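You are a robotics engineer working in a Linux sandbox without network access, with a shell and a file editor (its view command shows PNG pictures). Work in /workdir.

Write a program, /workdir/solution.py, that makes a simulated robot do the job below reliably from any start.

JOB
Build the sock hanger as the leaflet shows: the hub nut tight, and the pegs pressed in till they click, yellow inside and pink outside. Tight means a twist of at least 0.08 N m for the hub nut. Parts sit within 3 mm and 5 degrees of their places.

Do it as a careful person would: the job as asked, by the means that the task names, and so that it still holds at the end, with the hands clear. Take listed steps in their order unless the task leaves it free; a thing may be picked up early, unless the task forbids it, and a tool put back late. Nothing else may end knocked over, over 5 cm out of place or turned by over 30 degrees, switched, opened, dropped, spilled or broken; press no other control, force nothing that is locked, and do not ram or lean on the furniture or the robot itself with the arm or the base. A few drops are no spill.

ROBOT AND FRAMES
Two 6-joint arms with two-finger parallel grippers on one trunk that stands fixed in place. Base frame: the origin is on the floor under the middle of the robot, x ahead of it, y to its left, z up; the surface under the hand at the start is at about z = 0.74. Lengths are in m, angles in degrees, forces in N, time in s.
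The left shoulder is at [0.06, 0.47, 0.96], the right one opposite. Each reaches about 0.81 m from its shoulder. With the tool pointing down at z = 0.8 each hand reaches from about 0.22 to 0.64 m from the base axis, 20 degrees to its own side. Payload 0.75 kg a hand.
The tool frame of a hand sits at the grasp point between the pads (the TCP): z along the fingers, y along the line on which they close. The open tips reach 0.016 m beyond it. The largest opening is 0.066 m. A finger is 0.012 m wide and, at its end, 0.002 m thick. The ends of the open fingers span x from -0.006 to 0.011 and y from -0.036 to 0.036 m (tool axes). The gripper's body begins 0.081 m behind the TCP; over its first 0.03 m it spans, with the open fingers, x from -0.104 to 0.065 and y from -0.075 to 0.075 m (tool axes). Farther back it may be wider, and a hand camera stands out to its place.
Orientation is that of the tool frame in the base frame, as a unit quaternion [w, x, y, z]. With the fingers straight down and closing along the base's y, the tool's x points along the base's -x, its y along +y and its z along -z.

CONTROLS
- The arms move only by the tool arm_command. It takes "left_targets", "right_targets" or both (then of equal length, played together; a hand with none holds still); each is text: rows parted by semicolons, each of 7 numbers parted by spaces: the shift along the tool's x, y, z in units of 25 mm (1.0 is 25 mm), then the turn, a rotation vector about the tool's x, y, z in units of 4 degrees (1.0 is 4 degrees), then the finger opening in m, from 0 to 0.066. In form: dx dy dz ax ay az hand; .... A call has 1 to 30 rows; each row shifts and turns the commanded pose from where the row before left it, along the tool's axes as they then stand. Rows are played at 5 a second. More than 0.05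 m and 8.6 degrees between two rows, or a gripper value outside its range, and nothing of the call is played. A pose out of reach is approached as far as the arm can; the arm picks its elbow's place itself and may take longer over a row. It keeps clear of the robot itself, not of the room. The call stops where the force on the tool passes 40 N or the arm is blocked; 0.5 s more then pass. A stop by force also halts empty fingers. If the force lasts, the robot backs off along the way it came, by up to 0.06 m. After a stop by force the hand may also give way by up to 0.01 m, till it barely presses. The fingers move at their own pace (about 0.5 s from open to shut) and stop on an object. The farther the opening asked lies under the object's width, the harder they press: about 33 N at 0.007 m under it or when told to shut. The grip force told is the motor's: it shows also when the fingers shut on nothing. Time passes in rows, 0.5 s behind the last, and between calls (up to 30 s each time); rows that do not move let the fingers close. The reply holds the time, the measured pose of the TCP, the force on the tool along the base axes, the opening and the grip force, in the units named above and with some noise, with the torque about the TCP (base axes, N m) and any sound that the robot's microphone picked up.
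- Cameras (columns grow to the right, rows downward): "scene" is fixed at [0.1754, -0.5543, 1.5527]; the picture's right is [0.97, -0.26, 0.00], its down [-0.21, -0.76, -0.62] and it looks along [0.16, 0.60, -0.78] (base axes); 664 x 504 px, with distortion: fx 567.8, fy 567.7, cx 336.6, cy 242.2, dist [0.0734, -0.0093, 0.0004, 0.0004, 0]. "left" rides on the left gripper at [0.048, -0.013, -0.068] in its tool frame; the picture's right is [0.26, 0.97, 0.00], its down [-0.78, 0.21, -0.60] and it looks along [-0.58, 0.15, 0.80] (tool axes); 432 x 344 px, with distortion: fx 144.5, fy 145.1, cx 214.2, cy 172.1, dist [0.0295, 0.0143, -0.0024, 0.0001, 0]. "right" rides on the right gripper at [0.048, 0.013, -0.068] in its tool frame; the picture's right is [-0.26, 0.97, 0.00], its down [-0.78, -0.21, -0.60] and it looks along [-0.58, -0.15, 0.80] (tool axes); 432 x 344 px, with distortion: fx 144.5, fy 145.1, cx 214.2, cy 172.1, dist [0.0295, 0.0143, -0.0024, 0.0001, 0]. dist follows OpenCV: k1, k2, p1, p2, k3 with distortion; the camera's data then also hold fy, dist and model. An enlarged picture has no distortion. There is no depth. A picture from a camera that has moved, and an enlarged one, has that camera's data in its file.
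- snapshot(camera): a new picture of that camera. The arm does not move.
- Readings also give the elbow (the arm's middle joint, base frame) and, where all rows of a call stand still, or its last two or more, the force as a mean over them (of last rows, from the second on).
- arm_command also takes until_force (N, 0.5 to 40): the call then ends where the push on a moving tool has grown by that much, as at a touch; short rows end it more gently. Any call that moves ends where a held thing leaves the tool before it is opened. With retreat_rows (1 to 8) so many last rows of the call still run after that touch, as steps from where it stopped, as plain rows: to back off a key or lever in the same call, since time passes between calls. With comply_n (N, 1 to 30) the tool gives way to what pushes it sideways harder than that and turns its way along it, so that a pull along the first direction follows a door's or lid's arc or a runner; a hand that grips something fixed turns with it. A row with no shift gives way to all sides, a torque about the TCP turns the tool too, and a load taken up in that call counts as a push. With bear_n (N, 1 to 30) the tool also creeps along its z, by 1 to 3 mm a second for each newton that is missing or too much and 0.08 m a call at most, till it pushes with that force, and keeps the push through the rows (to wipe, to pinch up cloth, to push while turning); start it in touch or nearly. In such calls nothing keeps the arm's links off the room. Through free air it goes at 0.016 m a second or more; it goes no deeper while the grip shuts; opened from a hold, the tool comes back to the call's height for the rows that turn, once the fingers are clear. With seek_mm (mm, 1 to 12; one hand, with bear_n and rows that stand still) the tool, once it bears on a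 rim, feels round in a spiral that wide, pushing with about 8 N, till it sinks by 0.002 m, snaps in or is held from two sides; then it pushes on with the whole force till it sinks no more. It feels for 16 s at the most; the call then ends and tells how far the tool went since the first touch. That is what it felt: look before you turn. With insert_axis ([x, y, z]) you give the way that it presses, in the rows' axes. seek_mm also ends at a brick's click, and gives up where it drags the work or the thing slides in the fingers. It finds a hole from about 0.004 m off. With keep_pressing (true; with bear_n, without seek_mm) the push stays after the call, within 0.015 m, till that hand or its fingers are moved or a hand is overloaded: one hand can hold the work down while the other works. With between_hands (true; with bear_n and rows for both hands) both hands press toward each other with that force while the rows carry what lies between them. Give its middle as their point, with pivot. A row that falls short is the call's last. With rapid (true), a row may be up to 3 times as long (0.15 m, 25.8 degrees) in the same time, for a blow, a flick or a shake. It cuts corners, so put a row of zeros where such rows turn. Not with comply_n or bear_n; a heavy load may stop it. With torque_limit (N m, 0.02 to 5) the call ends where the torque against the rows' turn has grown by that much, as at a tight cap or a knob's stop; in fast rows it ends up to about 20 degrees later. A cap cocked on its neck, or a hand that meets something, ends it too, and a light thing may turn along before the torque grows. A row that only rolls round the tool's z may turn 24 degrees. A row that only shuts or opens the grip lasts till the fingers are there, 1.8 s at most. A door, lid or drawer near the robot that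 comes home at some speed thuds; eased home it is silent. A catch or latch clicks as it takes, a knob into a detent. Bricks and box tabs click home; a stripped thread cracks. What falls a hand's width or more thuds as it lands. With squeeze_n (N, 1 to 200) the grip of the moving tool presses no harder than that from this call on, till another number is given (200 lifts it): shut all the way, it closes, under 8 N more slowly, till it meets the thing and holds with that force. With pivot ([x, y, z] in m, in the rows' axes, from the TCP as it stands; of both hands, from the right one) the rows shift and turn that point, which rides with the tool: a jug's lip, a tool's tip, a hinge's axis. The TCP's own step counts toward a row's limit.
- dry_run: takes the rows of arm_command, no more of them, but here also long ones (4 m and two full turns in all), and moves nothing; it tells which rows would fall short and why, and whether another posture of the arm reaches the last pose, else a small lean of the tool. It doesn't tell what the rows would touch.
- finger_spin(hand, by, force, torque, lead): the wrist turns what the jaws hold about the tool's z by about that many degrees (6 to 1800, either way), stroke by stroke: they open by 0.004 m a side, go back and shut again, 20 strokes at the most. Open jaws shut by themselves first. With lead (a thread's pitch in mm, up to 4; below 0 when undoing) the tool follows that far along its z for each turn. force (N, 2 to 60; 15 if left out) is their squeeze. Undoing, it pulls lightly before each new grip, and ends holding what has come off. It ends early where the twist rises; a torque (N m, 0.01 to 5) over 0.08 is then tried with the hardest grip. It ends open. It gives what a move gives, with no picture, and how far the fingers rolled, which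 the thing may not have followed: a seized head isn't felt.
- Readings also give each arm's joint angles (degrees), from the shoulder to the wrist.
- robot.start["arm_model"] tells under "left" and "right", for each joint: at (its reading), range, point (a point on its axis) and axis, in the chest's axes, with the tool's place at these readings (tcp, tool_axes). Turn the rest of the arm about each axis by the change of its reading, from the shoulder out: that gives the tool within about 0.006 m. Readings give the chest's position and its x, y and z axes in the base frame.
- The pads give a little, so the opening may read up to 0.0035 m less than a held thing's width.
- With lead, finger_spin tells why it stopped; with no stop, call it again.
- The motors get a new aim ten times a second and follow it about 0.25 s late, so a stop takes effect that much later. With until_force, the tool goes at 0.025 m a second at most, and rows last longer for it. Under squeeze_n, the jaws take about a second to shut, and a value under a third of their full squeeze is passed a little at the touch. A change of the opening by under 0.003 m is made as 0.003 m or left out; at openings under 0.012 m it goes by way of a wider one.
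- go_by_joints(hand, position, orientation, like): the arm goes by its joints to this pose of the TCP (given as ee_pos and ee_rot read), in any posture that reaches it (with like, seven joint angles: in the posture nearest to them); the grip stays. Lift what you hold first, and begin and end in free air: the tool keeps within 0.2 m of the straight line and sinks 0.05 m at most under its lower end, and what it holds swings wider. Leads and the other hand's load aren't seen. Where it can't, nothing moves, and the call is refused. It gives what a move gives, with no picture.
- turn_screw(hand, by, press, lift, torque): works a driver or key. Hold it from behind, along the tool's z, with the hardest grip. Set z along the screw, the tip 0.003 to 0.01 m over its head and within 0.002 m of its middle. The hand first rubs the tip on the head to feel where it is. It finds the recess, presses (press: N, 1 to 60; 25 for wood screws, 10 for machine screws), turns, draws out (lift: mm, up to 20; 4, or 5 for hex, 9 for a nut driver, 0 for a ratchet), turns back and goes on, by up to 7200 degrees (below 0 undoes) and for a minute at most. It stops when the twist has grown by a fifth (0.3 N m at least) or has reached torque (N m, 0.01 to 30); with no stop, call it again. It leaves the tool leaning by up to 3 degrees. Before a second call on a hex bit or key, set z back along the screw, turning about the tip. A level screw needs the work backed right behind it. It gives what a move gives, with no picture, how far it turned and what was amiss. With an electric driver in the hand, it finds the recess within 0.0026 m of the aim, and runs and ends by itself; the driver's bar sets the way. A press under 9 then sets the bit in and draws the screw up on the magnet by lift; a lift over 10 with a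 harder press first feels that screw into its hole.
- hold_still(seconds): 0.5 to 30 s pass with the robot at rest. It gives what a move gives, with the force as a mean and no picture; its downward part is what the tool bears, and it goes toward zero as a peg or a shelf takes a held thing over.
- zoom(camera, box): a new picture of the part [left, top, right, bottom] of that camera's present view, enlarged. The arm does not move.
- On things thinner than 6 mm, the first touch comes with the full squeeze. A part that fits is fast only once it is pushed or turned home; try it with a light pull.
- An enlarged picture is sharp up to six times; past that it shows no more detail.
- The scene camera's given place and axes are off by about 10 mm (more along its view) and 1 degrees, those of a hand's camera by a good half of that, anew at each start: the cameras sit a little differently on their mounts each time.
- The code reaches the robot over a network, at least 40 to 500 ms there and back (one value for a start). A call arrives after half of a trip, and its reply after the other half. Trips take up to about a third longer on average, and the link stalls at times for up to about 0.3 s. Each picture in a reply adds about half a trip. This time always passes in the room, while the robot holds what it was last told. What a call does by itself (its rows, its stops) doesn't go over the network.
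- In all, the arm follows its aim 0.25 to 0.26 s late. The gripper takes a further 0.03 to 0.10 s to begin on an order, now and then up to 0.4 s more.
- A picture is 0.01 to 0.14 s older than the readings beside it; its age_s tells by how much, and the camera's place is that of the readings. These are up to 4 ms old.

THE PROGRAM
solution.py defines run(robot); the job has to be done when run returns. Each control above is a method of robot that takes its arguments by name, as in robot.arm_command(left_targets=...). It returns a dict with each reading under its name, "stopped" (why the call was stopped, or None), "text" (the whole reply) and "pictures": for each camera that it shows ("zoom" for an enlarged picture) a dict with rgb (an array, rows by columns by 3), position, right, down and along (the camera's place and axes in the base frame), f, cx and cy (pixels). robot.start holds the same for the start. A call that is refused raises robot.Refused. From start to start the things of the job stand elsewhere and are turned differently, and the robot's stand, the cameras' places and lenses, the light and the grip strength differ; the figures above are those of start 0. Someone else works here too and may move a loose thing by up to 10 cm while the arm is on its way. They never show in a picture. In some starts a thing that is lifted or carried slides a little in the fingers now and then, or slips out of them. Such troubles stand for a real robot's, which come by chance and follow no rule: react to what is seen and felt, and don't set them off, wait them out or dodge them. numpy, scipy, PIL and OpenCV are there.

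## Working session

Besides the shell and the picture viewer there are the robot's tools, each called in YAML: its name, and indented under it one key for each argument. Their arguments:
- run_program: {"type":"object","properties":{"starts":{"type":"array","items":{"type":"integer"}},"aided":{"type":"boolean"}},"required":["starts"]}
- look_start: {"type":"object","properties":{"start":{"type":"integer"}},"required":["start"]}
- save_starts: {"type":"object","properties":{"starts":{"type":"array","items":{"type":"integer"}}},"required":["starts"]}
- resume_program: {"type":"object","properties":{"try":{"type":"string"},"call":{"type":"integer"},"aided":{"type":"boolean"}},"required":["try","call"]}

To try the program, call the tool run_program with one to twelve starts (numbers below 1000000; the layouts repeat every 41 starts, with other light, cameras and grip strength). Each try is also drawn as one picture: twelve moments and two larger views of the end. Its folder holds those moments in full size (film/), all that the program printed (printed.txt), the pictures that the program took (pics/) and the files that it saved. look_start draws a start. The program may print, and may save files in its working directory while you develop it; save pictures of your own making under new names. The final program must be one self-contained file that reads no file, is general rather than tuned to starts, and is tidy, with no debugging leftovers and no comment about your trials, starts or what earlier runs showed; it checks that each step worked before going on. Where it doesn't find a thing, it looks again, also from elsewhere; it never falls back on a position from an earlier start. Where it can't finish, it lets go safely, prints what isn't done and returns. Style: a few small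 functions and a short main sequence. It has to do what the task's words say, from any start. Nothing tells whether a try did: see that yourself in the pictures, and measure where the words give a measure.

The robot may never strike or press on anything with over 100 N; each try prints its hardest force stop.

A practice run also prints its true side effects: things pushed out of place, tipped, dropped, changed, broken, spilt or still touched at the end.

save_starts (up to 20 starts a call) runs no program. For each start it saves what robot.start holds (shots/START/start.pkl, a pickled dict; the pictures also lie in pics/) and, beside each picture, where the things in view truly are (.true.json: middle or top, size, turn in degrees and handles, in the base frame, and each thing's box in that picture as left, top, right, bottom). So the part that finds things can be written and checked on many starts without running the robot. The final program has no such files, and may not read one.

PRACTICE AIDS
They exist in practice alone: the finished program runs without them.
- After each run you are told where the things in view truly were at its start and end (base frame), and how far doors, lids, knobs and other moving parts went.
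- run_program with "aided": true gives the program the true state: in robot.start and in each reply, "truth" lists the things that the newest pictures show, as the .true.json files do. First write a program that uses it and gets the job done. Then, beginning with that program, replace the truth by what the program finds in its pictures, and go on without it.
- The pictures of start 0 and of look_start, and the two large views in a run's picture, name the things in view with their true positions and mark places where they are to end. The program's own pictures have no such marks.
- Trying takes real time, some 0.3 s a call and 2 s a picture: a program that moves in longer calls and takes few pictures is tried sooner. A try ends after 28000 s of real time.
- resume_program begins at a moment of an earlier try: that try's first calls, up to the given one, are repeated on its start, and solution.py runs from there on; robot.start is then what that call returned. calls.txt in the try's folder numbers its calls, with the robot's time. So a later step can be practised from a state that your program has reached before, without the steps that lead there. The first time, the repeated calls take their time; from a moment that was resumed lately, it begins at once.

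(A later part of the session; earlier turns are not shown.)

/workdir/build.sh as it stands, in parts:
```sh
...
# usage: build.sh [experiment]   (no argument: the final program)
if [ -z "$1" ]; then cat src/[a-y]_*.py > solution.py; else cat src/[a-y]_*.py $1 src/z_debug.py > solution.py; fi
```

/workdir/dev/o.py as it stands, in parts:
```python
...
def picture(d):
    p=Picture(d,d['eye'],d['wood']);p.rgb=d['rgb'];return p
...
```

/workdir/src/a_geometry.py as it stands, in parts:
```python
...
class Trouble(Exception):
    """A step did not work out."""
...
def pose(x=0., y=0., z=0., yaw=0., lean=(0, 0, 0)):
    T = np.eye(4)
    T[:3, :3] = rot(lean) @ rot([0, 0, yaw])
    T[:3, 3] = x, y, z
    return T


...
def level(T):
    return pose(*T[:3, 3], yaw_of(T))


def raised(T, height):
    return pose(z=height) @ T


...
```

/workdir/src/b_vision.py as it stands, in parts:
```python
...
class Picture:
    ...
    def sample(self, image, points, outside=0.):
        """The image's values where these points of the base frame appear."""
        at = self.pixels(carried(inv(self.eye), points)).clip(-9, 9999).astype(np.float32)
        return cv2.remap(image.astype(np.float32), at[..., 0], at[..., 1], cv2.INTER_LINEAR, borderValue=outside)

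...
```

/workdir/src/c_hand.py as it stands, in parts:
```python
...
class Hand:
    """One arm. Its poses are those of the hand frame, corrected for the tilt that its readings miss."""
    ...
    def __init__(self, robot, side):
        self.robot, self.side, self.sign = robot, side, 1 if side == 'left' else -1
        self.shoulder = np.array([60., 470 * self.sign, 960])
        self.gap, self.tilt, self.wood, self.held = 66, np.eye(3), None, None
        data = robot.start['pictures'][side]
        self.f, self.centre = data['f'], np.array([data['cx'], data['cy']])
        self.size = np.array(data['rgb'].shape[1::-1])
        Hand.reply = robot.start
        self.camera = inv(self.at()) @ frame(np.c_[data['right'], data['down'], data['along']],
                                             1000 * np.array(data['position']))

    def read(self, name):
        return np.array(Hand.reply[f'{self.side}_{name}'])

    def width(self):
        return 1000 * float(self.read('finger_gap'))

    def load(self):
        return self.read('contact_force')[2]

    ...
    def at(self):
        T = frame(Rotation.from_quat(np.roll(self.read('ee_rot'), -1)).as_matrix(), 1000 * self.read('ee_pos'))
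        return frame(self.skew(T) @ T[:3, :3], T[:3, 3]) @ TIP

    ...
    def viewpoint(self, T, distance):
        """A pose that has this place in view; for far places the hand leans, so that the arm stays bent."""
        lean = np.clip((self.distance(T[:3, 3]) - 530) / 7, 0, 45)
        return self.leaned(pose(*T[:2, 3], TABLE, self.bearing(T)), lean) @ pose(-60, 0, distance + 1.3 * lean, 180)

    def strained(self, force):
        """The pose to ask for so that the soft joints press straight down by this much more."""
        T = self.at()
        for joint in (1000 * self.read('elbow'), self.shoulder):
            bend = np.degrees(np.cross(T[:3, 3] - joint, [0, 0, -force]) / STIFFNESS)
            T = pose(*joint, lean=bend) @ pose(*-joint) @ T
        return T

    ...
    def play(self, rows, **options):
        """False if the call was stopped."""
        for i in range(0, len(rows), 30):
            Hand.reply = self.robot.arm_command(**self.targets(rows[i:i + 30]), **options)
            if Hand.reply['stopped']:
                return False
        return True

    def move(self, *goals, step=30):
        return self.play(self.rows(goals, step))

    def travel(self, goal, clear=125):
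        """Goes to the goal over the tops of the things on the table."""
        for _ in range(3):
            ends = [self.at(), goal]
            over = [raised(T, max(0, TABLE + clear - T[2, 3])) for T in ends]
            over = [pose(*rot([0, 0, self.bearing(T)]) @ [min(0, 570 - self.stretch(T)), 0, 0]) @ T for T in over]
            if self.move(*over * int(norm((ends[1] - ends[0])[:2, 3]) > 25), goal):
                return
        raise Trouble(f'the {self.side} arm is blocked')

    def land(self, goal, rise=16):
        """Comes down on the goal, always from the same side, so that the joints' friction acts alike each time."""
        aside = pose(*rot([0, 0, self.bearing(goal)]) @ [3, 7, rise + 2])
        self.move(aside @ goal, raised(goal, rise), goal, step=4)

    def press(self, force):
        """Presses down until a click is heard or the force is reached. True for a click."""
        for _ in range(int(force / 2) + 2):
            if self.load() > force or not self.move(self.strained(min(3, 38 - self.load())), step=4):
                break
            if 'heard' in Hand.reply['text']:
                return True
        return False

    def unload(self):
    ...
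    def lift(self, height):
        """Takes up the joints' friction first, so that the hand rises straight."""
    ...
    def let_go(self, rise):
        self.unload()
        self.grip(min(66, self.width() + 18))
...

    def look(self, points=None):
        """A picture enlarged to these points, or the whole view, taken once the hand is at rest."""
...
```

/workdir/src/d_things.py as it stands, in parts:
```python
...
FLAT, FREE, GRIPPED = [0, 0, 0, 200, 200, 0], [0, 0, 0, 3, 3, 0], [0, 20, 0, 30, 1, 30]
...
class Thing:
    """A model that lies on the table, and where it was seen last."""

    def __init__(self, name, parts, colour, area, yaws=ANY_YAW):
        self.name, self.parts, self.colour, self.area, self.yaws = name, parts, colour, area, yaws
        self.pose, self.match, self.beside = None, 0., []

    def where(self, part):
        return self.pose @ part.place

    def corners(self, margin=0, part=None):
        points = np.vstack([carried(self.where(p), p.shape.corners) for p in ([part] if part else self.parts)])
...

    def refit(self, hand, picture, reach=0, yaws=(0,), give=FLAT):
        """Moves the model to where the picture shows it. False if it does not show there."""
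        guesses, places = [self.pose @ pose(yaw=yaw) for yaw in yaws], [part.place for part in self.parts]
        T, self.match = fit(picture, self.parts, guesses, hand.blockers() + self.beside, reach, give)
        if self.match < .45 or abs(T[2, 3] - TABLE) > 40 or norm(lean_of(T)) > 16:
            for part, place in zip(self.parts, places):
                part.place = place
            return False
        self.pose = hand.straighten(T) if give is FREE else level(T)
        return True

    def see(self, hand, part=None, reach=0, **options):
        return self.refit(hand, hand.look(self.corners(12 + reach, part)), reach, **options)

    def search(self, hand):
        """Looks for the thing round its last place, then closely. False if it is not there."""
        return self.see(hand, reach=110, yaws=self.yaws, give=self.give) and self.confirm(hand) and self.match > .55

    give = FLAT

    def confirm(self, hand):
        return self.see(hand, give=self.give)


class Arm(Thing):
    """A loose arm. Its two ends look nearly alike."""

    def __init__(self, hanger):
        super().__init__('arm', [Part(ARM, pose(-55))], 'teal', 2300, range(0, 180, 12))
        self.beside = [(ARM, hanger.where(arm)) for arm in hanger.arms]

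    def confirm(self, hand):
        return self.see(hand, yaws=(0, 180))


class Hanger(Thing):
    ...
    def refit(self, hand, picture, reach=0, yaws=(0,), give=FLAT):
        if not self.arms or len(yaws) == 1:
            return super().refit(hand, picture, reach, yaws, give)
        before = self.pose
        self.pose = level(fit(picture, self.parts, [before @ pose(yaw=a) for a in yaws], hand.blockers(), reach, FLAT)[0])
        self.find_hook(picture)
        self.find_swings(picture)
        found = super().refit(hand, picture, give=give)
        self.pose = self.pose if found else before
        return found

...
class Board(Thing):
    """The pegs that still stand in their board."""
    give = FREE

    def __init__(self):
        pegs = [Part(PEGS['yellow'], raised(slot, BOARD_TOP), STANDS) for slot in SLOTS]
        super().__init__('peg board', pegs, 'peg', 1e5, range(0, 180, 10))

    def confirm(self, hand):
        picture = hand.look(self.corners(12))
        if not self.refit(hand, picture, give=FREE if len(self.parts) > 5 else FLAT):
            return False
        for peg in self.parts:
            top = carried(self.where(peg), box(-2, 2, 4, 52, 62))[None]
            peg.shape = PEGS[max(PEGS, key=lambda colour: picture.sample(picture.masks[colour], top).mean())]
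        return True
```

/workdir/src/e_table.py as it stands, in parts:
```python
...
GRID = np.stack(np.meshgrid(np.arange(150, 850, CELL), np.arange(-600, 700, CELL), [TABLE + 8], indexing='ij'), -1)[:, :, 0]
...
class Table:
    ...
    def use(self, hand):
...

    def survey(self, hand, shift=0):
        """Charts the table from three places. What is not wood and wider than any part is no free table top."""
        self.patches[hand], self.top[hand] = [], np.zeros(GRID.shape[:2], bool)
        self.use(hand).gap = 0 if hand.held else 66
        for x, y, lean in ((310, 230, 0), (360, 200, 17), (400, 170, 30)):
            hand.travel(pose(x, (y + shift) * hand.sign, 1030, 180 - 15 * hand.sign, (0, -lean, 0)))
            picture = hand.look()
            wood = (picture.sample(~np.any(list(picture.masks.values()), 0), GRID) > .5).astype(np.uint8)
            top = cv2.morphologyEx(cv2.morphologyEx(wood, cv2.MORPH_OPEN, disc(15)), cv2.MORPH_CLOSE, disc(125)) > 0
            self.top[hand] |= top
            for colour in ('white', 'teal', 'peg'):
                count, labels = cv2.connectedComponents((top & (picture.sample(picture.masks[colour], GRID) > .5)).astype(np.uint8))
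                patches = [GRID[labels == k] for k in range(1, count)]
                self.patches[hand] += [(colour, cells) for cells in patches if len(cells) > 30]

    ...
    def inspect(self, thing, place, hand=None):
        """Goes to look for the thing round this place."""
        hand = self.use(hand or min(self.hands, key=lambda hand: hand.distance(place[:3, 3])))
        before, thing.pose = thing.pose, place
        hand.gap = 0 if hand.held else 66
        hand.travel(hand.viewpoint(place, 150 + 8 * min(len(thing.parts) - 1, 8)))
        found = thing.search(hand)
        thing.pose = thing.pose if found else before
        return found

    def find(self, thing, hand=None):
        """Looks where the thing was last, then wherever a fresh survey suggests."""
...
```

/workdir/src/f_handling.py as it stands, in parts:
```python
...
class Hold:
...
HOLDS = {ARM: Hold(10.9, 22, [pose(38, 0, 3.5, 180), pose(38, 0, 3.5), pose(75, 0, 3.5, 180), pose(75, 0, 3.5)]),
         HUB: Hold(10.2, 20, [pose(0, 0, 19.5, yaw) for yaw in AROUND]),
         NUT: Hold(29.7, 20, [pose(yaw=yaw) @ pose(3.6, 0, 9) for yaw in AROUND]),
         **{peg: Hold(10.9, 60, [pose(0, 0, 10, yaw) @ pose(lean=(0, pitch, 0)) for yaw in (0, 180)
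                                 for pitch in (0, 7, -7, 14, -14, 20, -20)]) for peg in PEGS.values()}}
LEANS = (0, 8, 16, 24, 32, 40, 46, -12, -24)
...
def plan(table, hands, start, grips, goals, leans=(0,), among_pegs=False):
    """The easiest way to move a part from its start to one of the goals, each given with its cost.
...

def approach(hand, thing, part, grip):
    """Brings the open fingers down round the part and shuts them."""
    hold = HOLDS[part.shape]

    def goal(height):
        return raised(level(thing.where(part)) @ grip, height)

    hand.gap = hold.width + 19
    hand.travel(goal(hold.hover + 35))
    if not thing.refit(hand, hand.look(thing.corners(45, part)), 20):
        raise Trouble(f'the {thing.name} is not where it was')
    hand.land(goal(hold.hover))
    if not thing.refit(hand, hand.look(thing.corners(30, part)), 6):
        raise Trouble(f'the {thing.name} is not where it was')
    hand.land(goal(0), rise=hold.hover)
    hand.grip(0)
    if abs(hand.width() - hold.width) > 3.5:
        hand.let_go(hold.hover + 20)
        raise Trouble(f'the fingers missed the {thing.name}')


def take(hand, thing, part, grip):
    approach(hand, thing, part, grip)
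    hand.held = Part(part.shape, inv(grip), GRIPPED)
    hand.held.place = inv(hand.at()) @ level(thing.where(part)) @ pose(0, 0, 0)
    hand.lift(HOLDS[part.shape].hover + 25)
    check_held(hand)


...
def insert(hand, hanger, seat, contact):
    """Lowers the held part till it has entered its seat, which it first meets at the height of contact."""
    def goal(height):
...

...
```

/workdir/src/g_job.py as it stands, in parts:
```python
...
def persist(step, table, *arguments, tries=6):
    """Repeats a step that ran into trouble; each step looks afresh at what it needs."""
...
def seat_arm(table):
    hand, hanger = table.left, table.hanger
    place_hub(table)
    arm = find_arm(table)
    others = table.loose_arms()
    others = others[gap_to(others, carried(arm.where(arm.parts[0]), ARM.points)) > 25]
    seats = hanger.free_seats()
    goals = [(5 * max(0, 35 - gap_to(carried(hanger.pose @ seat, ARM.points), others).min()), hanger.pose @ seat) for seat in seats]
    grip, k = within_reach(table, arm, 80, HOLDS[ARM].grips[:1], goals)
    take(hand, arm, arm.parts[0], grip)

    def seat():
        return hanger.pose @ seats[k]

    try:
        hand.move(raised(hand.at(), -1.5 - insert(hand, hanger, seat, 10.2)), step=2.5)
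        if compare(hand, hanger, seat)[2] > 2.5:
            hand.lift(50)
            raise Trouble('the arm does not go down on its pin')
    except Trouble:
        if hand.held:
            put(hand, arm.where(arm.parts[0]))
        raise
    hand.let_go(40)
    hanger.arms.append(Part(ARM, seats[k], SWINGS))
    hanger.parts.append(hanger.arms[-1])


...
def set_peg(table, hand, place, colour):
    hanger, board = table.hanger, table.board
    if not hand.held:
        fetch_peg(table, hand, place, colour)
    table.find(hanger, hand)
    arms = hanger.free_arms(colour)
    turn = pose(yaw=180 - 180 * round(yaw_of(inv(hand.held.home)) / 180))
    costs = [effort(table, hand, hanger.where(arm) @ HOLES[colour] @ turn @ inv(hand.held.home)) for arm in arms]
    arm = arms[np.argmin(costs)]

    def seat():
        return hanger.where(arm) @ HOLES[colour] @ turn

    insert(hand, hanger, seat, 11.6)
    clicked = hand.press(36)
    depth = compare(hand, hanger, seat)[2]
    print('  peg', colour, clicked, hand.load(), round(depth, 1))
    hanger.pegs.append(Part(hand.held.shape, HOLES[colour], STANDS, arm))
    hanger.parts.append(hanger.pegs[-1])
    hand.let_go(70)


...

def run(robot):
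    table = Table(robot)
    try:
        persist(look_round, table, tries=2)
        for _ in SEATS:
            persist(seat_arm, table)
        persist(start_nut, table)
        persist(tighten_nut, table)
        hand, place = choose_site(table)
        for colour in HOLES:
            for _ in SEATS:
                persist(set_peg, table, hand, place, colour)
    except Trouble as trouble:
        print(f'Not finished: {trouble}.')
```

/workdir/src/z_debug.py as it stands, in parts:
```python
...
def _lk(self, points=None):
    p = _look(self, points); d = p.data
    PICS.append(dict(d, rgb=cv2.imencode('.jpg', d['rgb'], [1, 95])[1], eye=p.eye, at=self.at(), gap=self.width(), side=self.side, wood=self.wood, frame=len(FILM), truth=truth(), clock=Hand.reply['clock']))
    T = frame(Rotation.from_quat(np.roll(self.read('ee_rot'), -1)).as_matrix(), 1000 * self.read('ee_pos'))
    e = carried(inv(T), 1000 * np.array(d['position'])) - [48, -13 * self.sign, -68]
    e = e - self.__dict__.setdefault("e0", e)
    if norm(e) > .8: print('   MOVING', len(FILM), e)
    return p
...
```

View /workdir/dev/a.png

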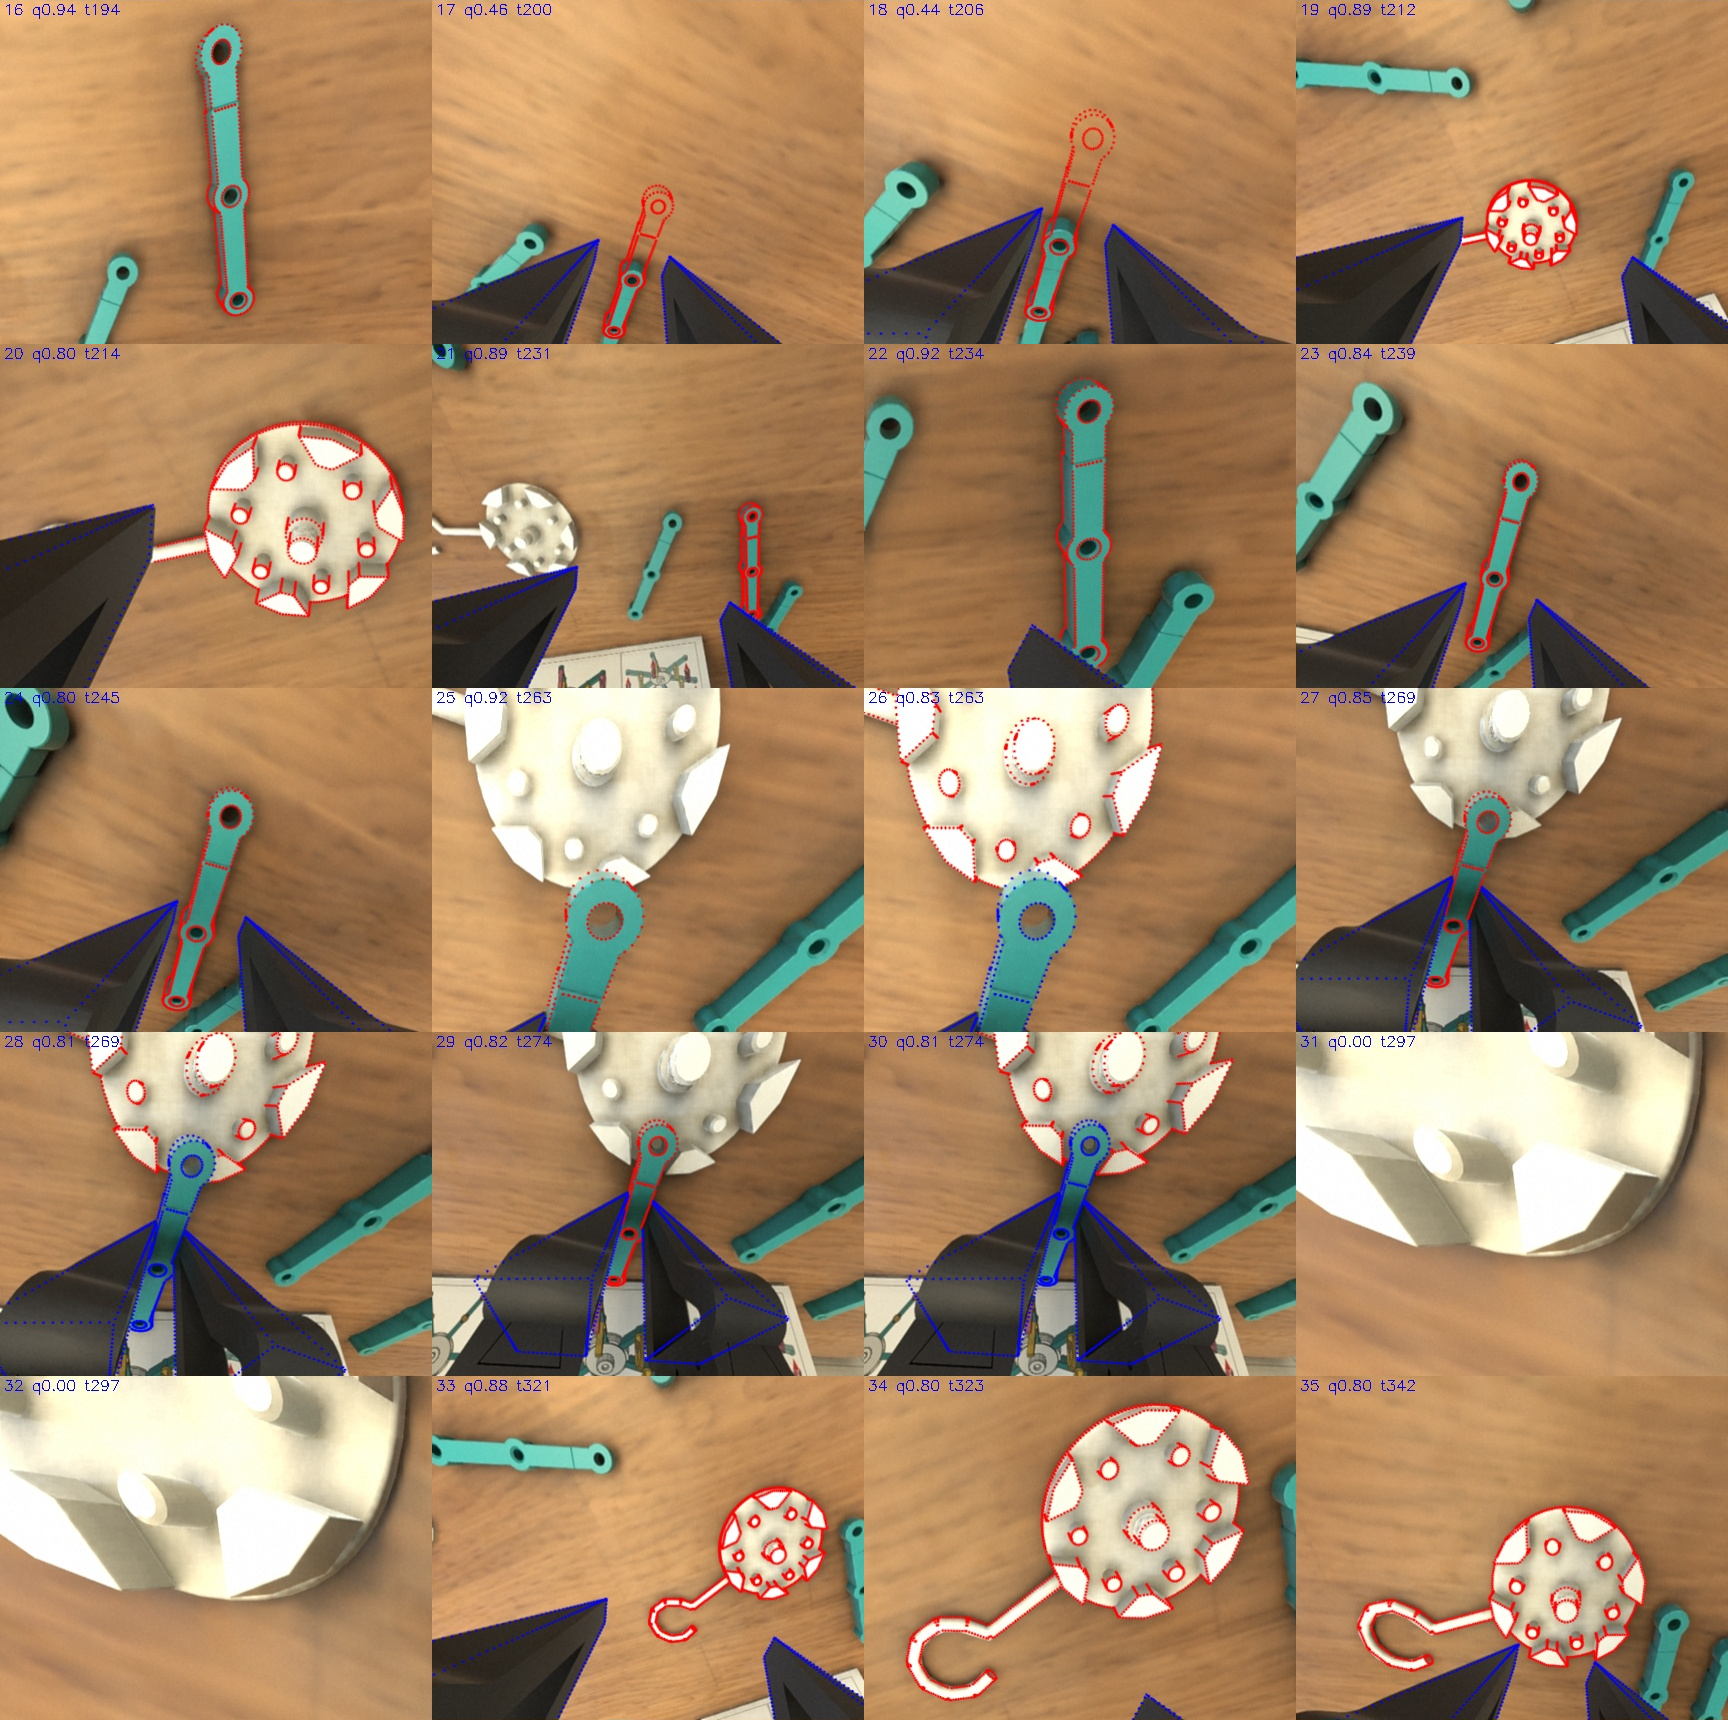

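```bash
cd /workdir && python - <<'EOF'
import re
def sub(f, a, b, n=1):
    s=open(f).read(); assert a in s, (f,a); open(f,'w').write(s.replace(a,b,n))
# hand: clicks
sub('src/c_hand.py', "self.gap, self.tilt, self.wood, self.held = 66, np.eye(3), None, None", "self.gap, self.tilt, self.wood, self.held, self.clicked = 66, np.eye(3), None, None, False")
sub('src/c_hand.py', "            if Hand.reply['stopped']:\n", "            self.clicked |= 'snap' in Hand.reply['text']\n            if Hand.reply['stopped']:\n")
sub('src/c_hand.py', '''        """Presses down until a click is heard or the force is reached. True for a click."""
        for _ in range(int(force / 2) + 2):
            if self.load() > force or not self.move(self.strained(min(3, 38 - self.load())), step=4):
                break
            if 'heard' in Hand.reply['text']:
                return True
        return False
''', '''        """Presses down until a click is heard or the force is reached."""
        for _ in range(int(force / 2) + 2):
            if self.clicked or self.load() > force or not self.move(self.strained(min(3, 38 - self.load())), step=4):
                return
''')
# things
sub('src/d_things.py', '''    """A model that lies on the table, and where it was seen last."""
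''', '''    """A model that lies on the table, and where it was seen last."""
    give, least = FLAT, .55
''')
sub('src/d_things.py', "    give = FLAT\n\n", "")
sub('src/d_things.py', "self.match < .45 or", "self.match < self.least or")
sub('src/d_things.py', '''    """A loose arm. Its two ends look nearly alike."""
''', '''    """A loose arm. Its two ends look nearly alike."""
    least = .6
''')
sub('src/d_things.py', "if not self.arms or len(yaws) == 1:", "if len(yaws) == 1:")
sub('src/d_things.py', '''their board."""
    give = FREE
''', '''their board."""
    give, least = FREE, .35
''')
# table
sub('src/e_table.py', '''            for colour in ('white', 'teal', 'peg'):
                count, labels = cv2.connectedComponents((top & (picture.sample(picture.masks[colour], GRID) > .5)).astype(np.uint8))
''', '''            for colour, height in (('white', 0), ('teal', 0), ('peg', 45)):
                coloured = picture.sample(picture.masks[colour], GRID + (0, 0, height)) > .5
                count, labels = cv2.connectedComponents((top & coloured).astype(np.uint8))
''')
sub('src/e_table.py', '''        hand.travel(hand.viewpoint(place, 150 + 8 * min(len(thing.parts) - 1, 8)))
        found = thing.search(hand)
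        thing.pose = thing.pose if found else before
''', '''        for _ in range(3):
            place = thing.pose
            hand.travel(hand.viewpoint(place, 150 + 8 * min(len(thing.parts) - 1, 8)))
            found = thing.search(hand)
            if norm((thing.pose - place)[:2, 3]) < 45:
                break
        thing.pose = thing.pose if found else before
''')
sub('src/f_handling.py', "level(thing.where(part)) @ pose(0, 0, 0)", "level(thing.where(part))")
sub('src/g_job.py', '''        hand.move(raised(hand.at(), -1.5 - insert(hand, hanger, seat, 10.2)), step=2.5)
''', '''        height = insert(hand, hanger, seat, 10.2)
        hand.move(raised(hand.at(), -1.5 - height), step=2.5)
''')
sub('src/g_job.py', '''    insert(hand, hanger, seat, 11.6)
    clicked = hand.press(36)
''', '''    hand.clicked = False
    insert(hand, hanger, seat, 11.6)
    hand.press(36)
''')
sub('src/g_job.py', "print('  peg', colour, clicked,", "print('  peg', colour, hand.clicked,")
sub('src/g_job.py', '''    hanger, board = table.hanger, table.board
    for _ in range(4):
        peg = min(''', '''    hanger, board = table.hanger, table.board
    for _ in range(4):
        table.find(board, hand)
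        peg = min(''')
sub('src/g_job.py', '''def run(robot):''', '''def align_arms(table):
    """Pushes each arm that has swung aside back to the middle of its slot, by closing a finger on one of its pegs."""
    hanger = table.hanger
    for _ in range(18):
        table.find(hanger)
        swings = hanger.swings()
        arm, swing = hanger.arms[abs(swings).argmax()], swings[abs(swings).argmax()]
        if abs(swing) < .9:
            return
        place = arm.home @ pose(yaw=swing - np.clip(swing, -9, 9))
        grips = [pose(x, -2 * np.sign(swing), 62, yaw) for x in (110, 55) for yaw in (180, 0)]
        choice = plan(table, table.hands, hanger.pose @ place, grips, [(0, hanger.pose @ place)], LEANS[:4])
        if not choice:
            raise Trouble('an arm that has swung aside is out of reach')
        hand, grip, _ = choice
        hand.gap = 66
        hover(table.use(hand), hanger, arm, lambda: hanger.pose @ place @ grip, 30)
        hand.grip(16)
        hand.grip(66)
        hand.lift(40)
    raise Trouble('the arms do not stay in line')


def run(robot):''')
sub('src/g_job.py', '''                persist(set_peg, table, hand, place, colour)
''', '''                persist(set_peg, table, hand, place, colour)
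        persist(align_arms, table)
''')
s=open('src/f_handling.py').read()
a=s.index('def approach('); b=s.index('def take(')
s=s[:a]+'''def hover(hand, thing, part, goal, height):
    """Comes down on the goal, which is tied to the thing, and looks twice on the way."""
    hand.travel(raised(goal(), height + 35))
    if thing.refit(hand, hand.look(thing.corners(45, part)), 20):
        hand.land(raised(goal(), height))
        if thing.refit(hand, hand.look(thing.corners(30, part)), 6):
            return hand.land(goal(), rise=height)
    raise Trouble(f'the {thing.name} is not where it was')


def approach(hand, thing, part, grip):
    """Brings the open fingers down round the part and shuts them."""
    hold = HOLDS[part.shape]
    hand.gap = hold.width + 19
    hover(hand, thing, part, lambda: level(thing.where(part)) @ grip, hold.hover)
    hand.grip(0)
    if abs(hand.width() - hold.width) > 3.5:
        hand.let_go(hold.hover + 20)
        raise Trouble(f'the fingers missed the {thing.name}')


'''+s[b:]
open('src/f_handling.py','w').write(s)
sub('src/z_debug.py', "if norm(e) > .8", "if norm(e) > 2.5")
EOF
./build.sh dev/log.py && python -c "import solution"
```

```text
(no output)
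```

run_program:
  starts: [16,1]
  aided: true

```text
start 16: the program ran to its end; ended at 1300 s after 794 calls; force stops 0; side effects: none; picture: runs/029_start16/film.png
truly, at the start (base frame, m): hanger hub middle [0.494, 0.154, 0.755], turned -13.0 degrees; hanger arm middle [0.23, 0.358, 0.748], turned -106.0 degrees; hanger arm middle [0.309, 0.311, 0.748], turned -85.0 degrees; hanger arm middle [0.432, 0.396, 0.748], turned 10.0 degrees; hanger arm middle [0.513, 0.315, 0.748], turned -26.0 degrees; hanger arm middle [0.6, 0.45, 0.748], turned -16.0 degrees; hanger arm middle [0.321, 0.147, 0.748], turned -113.0 degrees; yellow hanger peg middle [0.4, -0.175, 0.783], turned 28.0 degrees; pink hanger peg middle [0.443, -0.256, 0.783], turned 28.0 degrees; yellow hanger peg middle [0.312, -0.222, 0.783], turned 28.0 degrees; pink hanger peg middle [0.355, -0.303, 0.783], turned 28.0 degrees; yellow hanger peg middle [0.333, -0.263, 0.783], turned 28.0 degrees; pink hanger peg middle [0.334, -0.158, 0.783], turned 28.0 degrees; yellow hanger peg middle [0.378, -0.239, 0.783], turned 28.0 degrees; pink hanger peg middle [0.399, -0.28, 0.783], turned 28.0 degrees; yellow hanger peg middle [0.29, -0.181, 0.783], turned 28.0 degrees
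truly, at the end (base frame, m): hanger hub middle [0.463, 0.155, 0.755], turned 178.0 degrees; hanger arm middle [0.23, 0.358, 0.748], turned -106.0 degrees; hanger arm middle [0.513, 0.268, 0.755], turned 54.0 degrees; hanger arm middle [0.547, 0.196, 0.748], turned -5.0 degrees; hanger arm middle [0.498, 0.127, 0.748], turned -68.0 degrees; hanger arm middle [0.612, 0.447, 0.748], turned -21.0 degrees; hanger arm middle [0.424, 0.275, 0.748], turned 119.0 degrees; yellow hanger peg middle [0.4, -0.175, 0.783], turned 28.0 degrees; pink hanger peg middle [0.443, -0.256, 0.783], turned 28.0 degrees; yellow hanger peg middle [0.312, -0.222, 0.783], turned 28.0 degrees; pink hanger peg middle [0.355, -0.303, 0.783], turned 28.0 degrees; yellow hanger peg middle [0.333, -0.263, 0.783], turned 28.0 degrees; pink hanger peg middle [0.334, -0.158, 0.783], turned 28.0 degrees; yellow hanger peg middle [0.378, -0.239, 0.783], turned 28.0 degrees; pink hanger peg middle [0.399, -0.28, 0.783], turned 28.0 degrees; yellow hanger peg middle [0.29, -0.181, 0.783], turned 28.0 degrees
7 -15.3  -0.1]
 inspect arm f122 t778 [342.4 175.5] False q0.57 
 inspect arm f123 t782 [318.4 112.3] False q0.20 
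 inspect arm f125 t791 [576.8 451.2] True q0.87 [600.9 454.  739.6] -14 
  take f127 t814 left arm [547.6 464.4 739.8] gap 10.9 lean 0 [-2.2 -0.5 -0.9]
  compare f129 t822 [-10.7   0.5  66.8] q0.89 0.59 F2 [-1.8 -0.   0.1]
  put f131 t856 [547.6 464.4 739.8] -15
the hanger is not where it was; trying again
 inspect hub f134 t864 [464.4 201.1] True q0.65 [466.9 201.9 740. ] -90 [ -4.1  -7.1  -8.5 -15.5  -0.1]
 inspect arm f135 t881 [341.7 173.4] False q0.52 
 inspect arm f136 t885 [317.4 110. ] False q0.00 
 inspect arm f138 t894 [577.7 449. ] True q0.91 [603.4 452.7 740.2] -15 
  take f140 t917 left arm [550.6 464.5 740. ] gap 10.9 lean 0 [-0.8  0.6  0.1]
  compare f142 t925 [-9.4 -0.3 68.6] q0.80 0.59 F2 [-1.1  0.3  0.2]
  put f144 t960 [550.6 464.5 740. ] -16
the hanger is not where it was; trying again
 inspect hub f147 t969 [464.6 201.5] True q0.67 [467.  202.8 740.3] -90 [ -4.1  -7.2  -6.7 -15.3  -0.1]
 inspect arm f151 t996 [342.4 175.5] False q0.47 
 inspect arm f152 t1000 [318.4 112.3] False q0.34 
 inspect arm f154 t1009 [574.4 448.9] True q0.90 [606.3 451.  739.7] -15 
  take f156 t1035 left arm [553.4 462.5 739.6] gap 10.9 lean 0 [-0.9 -0.4 -1.1]
  compare f158 t1042 [-9.1  1.2 68.2] q0.74 0.57 F1 [-0.6 -0.6 -0. ]
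  put f160 t1078 [553.4 462.5 739.6] -16
the hanger is not where it was; trying again
 inspect hub f163 t1086 [464.3 201.2] True q0.66 [467.  202.8 740.4] -90 [ -4.   -7.1  -6.8 -15.2  -0.1]
 inspect arm f167 t1113 [342.4 175.5] False q0.59 
 inspect arm f168 t1118 [318.4 112.3] False q0.22 
 inspect arm f170 t1127 [578.1 448.3] True q0.90 [608.5 451.  739.6] -18 
  take f172 t1150 left arm [556.7 464.7 739.7] gap 10.9 lean 0 [-0.1  0.1  0.1]
  compare f174 t1158 [-8.9 -2.4 68.3] q0.87 0.58 F2 [-0.   1.1 -0.1]
  put f176 t1193 [556.7 464.7 739.7] -19
the hanger is not where it was; trying again
 inspect hub f179 t1201 [464.3 201.8] True q0.67 [467.2 202.8 740.5] -90 [ -4.1  -7.1  -6.6 -15.4  -0.1]
 inspect arm f180 t1219 [342.4 175.5] False q0.49 
 inspect arm f181 t1223 [318.4 112.3] False q0.00 
 inspect arm f183 t1231 [593.3 445.5] True q0.89 [611.1 450.8 740. ] -19 
  take f185 t1256 left arm [559.5 465.3 739.7] gap 10.9 lean 0 [-0.8  0.  -1.2]
  compare f187 t1265 [-11.   -2.2  69.3] q0.84 0.58 F2 [-0.9 -0.4 -0. ]
  put f189 t1300 [559.5 465.3 739.7] -19
Not finished: the hanger is not where it was.
cpu 45 frames 189

start 1: the program ran to its end; ended at 1160 s after 953 calls; force stops 0; side effects: none; picture: runs/029_start1/film.png
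truly, at the start (base frame, m): hanger hub middle [0.404, -0.094, 0.755], turned -64.0 degrees; hanger arm middle [0.255, 0.285, 0.748], turned -135.0 degrees; hanger arm middle [0.476, 0.35, 0.748], turned -103.0 degrees; hanger arm middle [0.361, 0.224, 0.748], turned -63.0 degrees; hanger arm middle [0.487, 0.232, 0.748], turned 175.0 degrees; hanger arm middle [0.612, 0.291, 0.748], turned -126.0 degrees; hanger arm middle [0.425, 0.045, 0.748], turned 154.0 degrees; yellow hanger peg middle [0.39, -0.333, 0.783], turned 9.0 degrees; pink hanger peg middle [0.404, -0.424, 0.783], turned 9.0 degrees; yellow hanger peg middle [0.291, -0.349, 0.783], turned 9.0 degrees; pink hanger peg middle [0.305, -0.44, 0.783], turned 9.0 degrees; yellow hanger peg middle [0.298, -0.394, 0.783], turned 9.0 degrees; pink hanger peg middle [0.333, -0.296, 0.783], turned 9.0 degrees; yellow hanger peg middle [0.347, -0.387, 0.783], turned 9.0 degrees; pink hanger peg middle [0.354, -0.432, 0.783], turned 9.0 degrees; yellow hanger peg middle [0.284, -0.303, 0.783], turned 9.0 degrees
truly, at the end (base frame, m): hanger hub middle [0.358, 0.128, 0.755], turned -76.0 degrees; hanger arm middle [0.255, 0.285, 0.748], turned -135.0 degrees; hanger arm middle [0.296, 0.198, 0.748], turned 98.0 degrees; hanger arm middle [0.322, 0.034, 0.748], turned -86.0 degrees; hanger arm middle [0.51, 0.222, 0.748], turned 174.0 degrees; hanger arm middle [0.612, 0.291, 0.748], turned -126.0 degrees; hanger arm middle [0.251, 0.058, 0.755], turned -140.0 degrees; yellow hanger peg middle [0.39, -0.333, 0.783], turned 9.0 degrees; pink hanger peg middle [0.404, -0.424, 0.783], turned 9.0 degrees; yellow hanger peg middle [0.291, -0.349, 0.783], turned 9.0 degrees; pink hanger peg middle [0.305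, -0.44, 0.783], turned 9.0 degrees; yellow hanger peg middle [0.298, -0.394, 0.783], turned 9.0 degrees; pink hanger peg middle [0.333, -0.296, 0.783], turned 9.0 degrees; yellow hanger peg middle [0.347, -0.387, 0.783], turned 9.0 degrees; pink hanger peg middle [0.354, -0.432, 0.783], turned 9.0 degrees; yellow hanger peg middle [0.284, -0.303, 0.783], turned 9.0 degrees
q0.86 0.80 F1 [-1.   2.6  1.5]
  compare f107 t629 [-0.3 -0.1  0.4] q0.81 0.82 F13 [-0.9  1.9  1.1]
 inspect hub f110 t645 [311.3 121.8] True q0.84 [307.7 121.  742.2] 11 [-4.2 -3.7 -0.7]
 inspect arm f116 t670 [392.1  60.2] True q0.87 [242.3  71.7 743.6] -143 
  take f118 t690 left arm [287.  101.8 740.4] gap 10.9 lean 0 [-0.2  1.5 -0.3]
  put f120 t714 [287.  101.8 740.4] -142
the hanger is not where it was; trying again
 inspect hub f123 t721 [307.7 121. ] True q0.73 [307.4 117.5 743.5] 13 [-7.2 -1.  -3.6]
 inspect arm f129 t746 [392.1  60.2] True q0.76 [245.9  62.9 750.9] -145 
  take f131 t768 left arm [290.6  94.2 748.2] gap 10.9 lean 0 [ 0.3 -1.4 -1.2]
  put f133 t793 [290.6  94.2 748.2] -143
the hanger is not where it was; trying again
 inspect hub f136 t800 [307.4 117.5] True q0.75 [308.5 115.5 743.4] 15 [-10.6  -0.3  -5.6]
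 inspect arm f140 t820 [392.1  60.2] False q0.00 
 inspect arm f144 t830 [361.3 201.9] True q0.94 [486.4 231.7 741.9] 176 
  take f146 t854 left arm [541.6 228.  740.2] gap 10.9 lean 0 [-1.3 -0.   1.2]
  compare f148 t859 [-5.4  5.7 65.3] q0.39 0.59 F2 [-1.3  1.2  0.3]
  put f150 t884 [541.6 228.  740.2] 176
the hanger is not where it was; trying again
 inspect hub f153 t892 [310.3 117.1] True q0.73 [309.4 116.4 743.3] 15 [-10.5  -0.3  -5.5]
 inspect arm f156 t912 [392.1  60.2] False q0.54 
 inspect arm f160 t922 [361.3 201.9] True q0.94 [486.3 228.8 742. ] 175 
  take f162 t945 left arm [541.  223.5 739.5] gap 11.2 lean 0 [-2.7  0.8  1.6]
  put f164 t974 [541.  223.5 739.5] 175
the hanger is not where it was; trying again
 inspect hub f167 t982 [309.4 116.4] True q0.73 [309.8 116.7 743.1] 15 [-10.4   0.4  -5.4]
 inspect arm f170 t1000 [392.1  60.2] False q0.59 
 inspect arm f174 t1011 [361.3 201.9] True q0.93 [493.2 225.6 742.4] 175 
  take f176 t1032 left arm [547.9 219.8 739.8] gap 10.9 lean 0 [-0.6  0.1  1.5]
  compare f178 t1037 [-7.9  2.9 68.6] q0.85 0.57 F1 [-0.8  5.1  1. ]
  put f180 t1064 [547.9 219.8 739.8] 175
the hanger is not where it was; trying again
 inspect hub f183 t1072 [311.1 117.2] True q0.71 [309.8 116.8 743.1] 15 [-10.5   0.9  -5.5]
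 inspect arm f189 t1097 [392.1  60.2] False q0.57 
 inspect arm f193 t1107 [361.3 201.9] True q0.94 [501.6 224.  741.6] 175 
  take f195 t1128 left arm [556.2 219.1 739.9] gap 10.9 lean 0 [-1.1 -1.3  1.7]
  compare f197 t1134 [-5.3  3.4 70. ] q0.75 0.58 F2 [-1.7  5.9  0.8]
  put f199 t1160 [556.2 219.1 739.9] 175
Not finished: the hanger is not where it was.
cpu 41 frames 199
```

```bash
cd /workdir && head -64 runs/029_start16/printed.txt | cut -c1-200; echo; head -62 runs/029_start1/printed.txt | cut -c1-200
```

```text
 inspect peg board f4 t56 [ 422.5 -205. ] False q0.30 
 inspect peg board f8 t70 [ 375. -175.] True q0.91 [ 373.4 -222.4  736. ] 32 
   >> 93.2 ['left hand out of reach, approached as far as the arm can: row 1 (row 1: joint 2 at its end (1 is at the shoulder); short by 0.028 m and 0.0 degrees)']
 inspect hub f10 t95 [ 380. -590.] False q0.04 
 inspect hub f13 t104 [500. 115.] True q0.77 [485.4 108.2 739.7] 78 
 inspect nut f15 t124 [317.5  15. ] True q0.74 [310.6  11.8 739.8] 0 
tilts [array([-1.1, -0.4,  0. ]), array([10. , -2.9,  0. ])]
 inspect hub f19 t132 [485.4 108.2] True q0.78 [484.9 108.4 739.7] 78 
  take f21 t171 left hub [483.7 106.  739.8] gap 10.1 lean 0 [0.1 0.2 0.2]
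  put f21 t191 [460.  205.  739.7] -94
 inspect hub f24 t198 [460. 205.] True q0.79 [463.  206.9 739.9] -94 
 inspect arm f28 t224 [509.3 314.1] True q0.90 [432.1 398.4 738.9] 11 
  take f30 t249 left arm [377.9 385.5 739.1] gap 10.9 lean 0 [ 1.  -0.1  1. ]
  compare f32 t254 [ 4.4  5.9 66.8] q0.85 0.84 F2 [0.7 2.7 0.1]
  compare f34 t260 [ 0.3  1.1 22.8] q0.89 0.80 F2 [0.5 2.7 0.8]
  compare f36 t265 [-0.1 -0.4  3.6] q0.80 0.84 F1 [0.5 2.7 0.6]
  compare f38 t269 [ 0.5 -0.5  0.2] q0.67 0.89 F5 [ 1.   2.2 -0.7]
 inspect hub f41 t284 [462.  203.2] True q0.82 [464.3 206.7 740.1] -95 [0.7]
 inspect arm f43 t304 [512.9 314.3] True q0.85 [514.7 317.5 739.4] -25 
  take f45 t327 left arm [464.  338.1 739.9] gap 10.9 lean 0 [-0.2  0.4  0.5]
  compare f47 t331 [ 1.6  7.6 70. ] q0.94 0.78 F2 [-0.3  1.3  0. ]
  compare f49 t338 [-0.7  2.  22.3] q0.88 0.80 F1 [-0.3  1.   0.5]
  compare f51 t343 [-0.8 -0.2  5.7] q0.88 0.83 F2 [-0.4  1.1  0.6]
  compare f53 t347 [-0.6 -0.3  0.6] q0.89 0.81 F6 [-0.4  1.   0.5]
 inspect hub f56 t362 [460.8 203.1] True q0.84 [465.7 206.2 740.5] -95 [ 0.1 -0.3]
 inspect arm f60 t389 [339.  176.4] True q0.92 [313.1 312.1 739.9] -84 
  take f62 t416 left arm [304.8 363.8 739.6] gap 10.9 lean 0 [-0.1 -1.  -0.8]
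  compare f64 t423 [ 4.6 -4.5 66.1] q0.91 0.81 F1 [-0.4 -0.1  0.5]
  compare f66 t429 [ 1.  -0.2 24.2] q0.96 0.78 F1 [-0.5  0.4  0.5]
  compare f68 t434 [-0.2 -0.4  5. ] q0.86 0.80 F2 [-0.5  0.3  0.5]
  compare f70 t438 [-0.4 -0.1  0.9] q0.83 0.79 F6 [-0.5  0.7  0.7]
 inspect hub f73 t456 [464.1 204.2] True q0.84 [465.5 205.7 739.8] -95 [ 0.5 -0.3  0.2]
 inspect arm f75 t476 [339.5 173.2] True q0.93 [324.4 146.2 739.7] -111 
  take f77 t501 left arm [341.5 195.9 738.9] gap 10.9 lean 0 [0.4 0.9 1.4]
  compare f79 t505 [ 0.1  7.1 69.3] q0.86 0.78 F2 [ 0.4  3.  -0.4]
  compare f81 t511 [-2.7  1.3 21.4] q0.87 0.83 F2 [0.2 2.3 0.6]
  compare f83 t517 [-0.2 -0.2  5.9] q0.90 0.83 F1 [0.1 2.6 0.8]
  compare f85 t520 [-0.1  0.1  0.2] q0.89 0.82 F4 [0.  2.5 0.5]
 inspect hub f88 t541 [461.6 203.6] True q0.83 [465.7 204.4 739.7] -93 [-0.7 -2.2 -1.  -1.5]
 inspect arm f91 t565 [342.4 175.5] False q0.38 
 inspect arm f95 t579 [318.4 112.3] True q0.97 [416.7 137.2 739.7] -125 
  take f97 t606 left arm [446.6 179.5 738.3] gap 10.9 lean 0 [0.5 0.3 0.9]
  compare f99 t616 [-6.  -1.9 70.9] q0.90 0.68 F2 [ 0.3  1.9 -0.1]
  compare f101 t623 [-0.5 -3.9 23.7] q0.86 0.65 F2 [0.1 2.6 0.6]
  compare f103 t628 [-0.4  0.1  5.6] q0.84 0.72 F2 [0.1 2.4 0.6]
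  compare f105 t632 [-0.3  0.  -0.4] q0.81 0.73 F4 [0.1 2.5 0.7]
 inspect hub f108 t652 [464.2 202.3] True q0.76 [466.2 201.8 738.8] -89 [ -4.4  -7.3  -4.7 -15.9  -0.5]
 inspect arm f112 t679 [341.7 173.4] True q1.00 [512.8 271.5 738.8] 56 
  take f114 t705 left arm [479.6 225.5 737.8] gap 10.9 lean 0 [-0.6 -1.3  0.4]
  compare f116 t716 [-9.4  2.7 74.5] q0.82 0.60 F2 [-1.1  3.3  0.4]
  put f118 t752 [479.6 225.5 737.8] 55
the hanger is not where it was; trying again
 inspect hub f121 t761 [463.8 201.4] True q0.67 [467.  203.1 740.3] -90 [ -4.   -7.1  -6.7 -15.3  -0.1]
 inspect arm f122 t778 [342.4 175.5] False q0.57 
 inspect arm f123 t782 [318.4 112.3] False q0.20 
 inspect arm f125 t791 [576.8 451.2] True q0.87 [600.9 454.  739.6] -14 
  take f127 t814 left arm [547.6 464.4 739.8] gap 10.9 lean 0 [-2.2 -0.5 -0.9]
  compare f129 t822 [-10.7   0.5  66.8] q0.89 0.59 F2 [-1.8 -0.   0.1]
  put f131 t856 [547.6 464.4 739.8] -15
the hanger is not where it was; trying again
 inspect hub f134 t864 [464.4 201.1] True q0.65 [466.9 201.9 740. ] -90 [ -4.1  -7.1  -8.5 -15.5  -0.1]
 inspect arm f135 t881 [341.7 173.4] False q0.52 
 inspect arm f136 t885 [317.4 110. ] False q0.00 
 inspect arm f138 t894 [577.7 449. ] True q0.91 [603.4 452.7 740.2] -15 

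 inspect peg board f6 t49 [ 375. -405.] True q0.93 [ 344.4 -363.7  740.4] 11 
 inspect hub f9 t70 [ 370. -105.] True q0.78 [ 363.  -112.   743.2] 27 
 inspect nut f11 t89 [ 565. -325.] True q0.76 [ 558.6 -327.   742.3] 1 
tilts [array([ 2.8, -0.7,  0. ]), array([ 1.9, -0.6, -0. ])]
 inspect hub f15 t95 [ 363. -112.] True q0.81 [ 362.1 -114.8  741.6] 29 
  take f17 t130 left hub [ 365.7 -112.1  744.4] gap 10.2 lean 32 [-0.4  0.7 -0.3]
  put f17 t143 [315.  125.  741.6] 6
 inspect hub f20 t150 [315. 125.] True q0.75 [309.4 124.8 743.1] 7 
 inspect arm f21 t163 [392.8  60.3] False q0.44 
 inspect arm f23 t168 [365.1 202.9] True q0.88 [360.2 224.5 741.9] -62 
  take f25 t187 left arm [335.6 272.3 740.6] gap 10.9 lean 0 [-0.6 -0.4  0.1]
  compare f27 t193 [ 2.6  8.4 65.1] q0.69 0.77 F2 [-0.6  1.2  0.2]
  compare f29 t198 [ 0.3  2.3 24.1] q0.79 0.75 F3 [-0.7  1.4  0.9]
  compare f31 t202 [ 0.1 -0.7  7.4] q0.85 0.77 F1 [-0.9  2.1  1.1]
  compare f33 t205 [ 0.1 -0.8  0.2] q0.83 0.82 F6 [-0.8  1.8  0.9]
 inspect hub f36 t219 [309.4 123.1] True q0.78 [309.4 123.8 743.6] 8 [-0.5]
 inspect arm f38 t234 [391.9  59.3] True q0.90 [424.1  45.7 743.1] 154 
  take f40 t257 left arm [473.7  21.5 743.5] gap 10.9 lean 0 [-0.6  1.1  1. ]
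  put f40 t274 [210.2  81.3 743.1] -69
 inspect arm f42 t279 [230.  30.] True q0.76 [230.  27. 744.] -69 
  take f44 t299 left arm [210.8  78.  743.5] gap 10.9 lean 0 [-0.  -0.4  0.6]
  put f44 t311 [210.2  81.3 744. ] -69
 inspect arm f46 t316 [230.  30.] True q0.77 [228.3  28.1 744.4] -69 
   >> 344.8 ['stopped in row 4 (left hand): the held thing left the tool; the commanded pose is now the measured one']
a part slipped out of the fingers; trying again
 inspect hub f51 t352 [309.4 123.8] True q0.78 [309.8 123.5 744. ] 7 [-0.5]
 inspect arm f57 t376 [392.1  60.2] True q0.73 [229.3  25.1 744.4] -69 
  take f59 t400 left arm [208.4  76.1 743.8] gap 10.9 lean 12 [-0.8 -1.6 -0.3]
  put f59 t415 [354.6 386.1 744.4] -68
 inspect arm f61 t420 [375. 335.] True q0.88 [380.7 334.7 741.2] -69 
  take f63 t440 left arm [361.6 386.7 739.7] gap 10.9 lean 0 [-1.4 -0.5 -0. ]
  compare f65 t445 [-4.7  8.4 63.4] q0.72 0.80 F2 [-1.2  1.6  0.4]
  compare f67 t450 [-1.9  1.1 23.7] q0.76 0.83 F2 [-1.4  1.   0.7]
  compare f69 t454 [-0.5 -0.8  7. ] q0.77 0.86 F2 [-1.6  2.7  1.4]
  compare f71 t457 [-0.1 -0.1  0.9] q0.81 0.82 F5 [-1.5  2.2  1.1]
 inspect hub f74 t472 [309.1 124.5] True q0.81 [309.5 123.2 744. ] 7 [-0.5  0.2]
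 inspect arm f80 t496 [392.1  60.2] True q0.84 [242.6  73.5 744.5] -143 
  take f82 t517 left arm [288.1 106.2 741. ] gap 10.9 lean 0 [ 1.1 -0.3 -0.2]
  put f84 t543 [288.1 106.2 741. ] -142
the hanger is not where it was; trying again
 inspect hub f87 t550 [309.5 123.2] True q0.82 [308.3 120.5 743.7] 10 [-3.3 -2.7]
 inspect arm f92 t573 [392.1  60.2] False q0.52 
 inspect arm f93 t577 [361.3 201.9] False q0.56 
 inspect arm f97 t586 [402.7 235.9] True q0.94 [475.8 349.4 741.6] -102 
  take f99 t608 left arm [488.4 403.8 739.5] gap 10.9 lean 0 [-0.4 -0.6 -0.3]
  compare f101 t616 [-3.9 -2.7 69.1] q0.71 0.78 F2 [-0.9  2.3  0.9]
  compare f103 t622 [ 0.9 -2.4 22.6] q0.79 0.82 F2 [-1.1  2.5  1.4]
  compare f105 t626 [-0.2  0.   6. ] q0.86 0.80 F1 [-1.   2.6  1.5]
  compare f107 t629 [-0.3 -0.1  0.4] q0.81 0.82 F13 [-0.9  1.9  1.1]
 inspect hub f110 t645 [311.3 121.8] True q0.84 [307.7 121.  742.2] 11 [-4.2 -3.7 -0.7]
 inspect arm f116 t670 [392.1  60.2] True q0.87 [242.3  71.7 743.6] -143 
  take f118 t690 left arm [287.  101.8 740.4] gap 10.9 lean 0 [-0.2  1.5 -0.3]
  put f120 t714 [287.  101.8 740.4] -142
the hanger is not where it was; trying again
 inspect hub f123 t721 [307.7 121. ] True q0.73 [307.4 117.5 743.5] 13 [-7.2 -1.  -3.6]
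 inspect arm f129 t746 [392.1  60.2] True q0.76 [245.9  62.9 750.9] -145 
  take f131 t768 left arm [290.6  94.2 748.2] gap 10.9 lean 0 [ 0.3 -1.4 -1.2]
  put f133 t793 [290.6  94.2 748.2] -143
the hanger is not where it was; trying again
 inspect hub f136 t800 [307.4 117.5] True q0.75 [308.5 115.5 743.4] 15 [-10.6  -0.3  -5.6]
 inspect arm f140 t820 [392.1  60.2] False q0.00 
 inspect arm f144 t830 [361.3 201.9] True q0.94 [486.4 231.7 741.9] 176 
```

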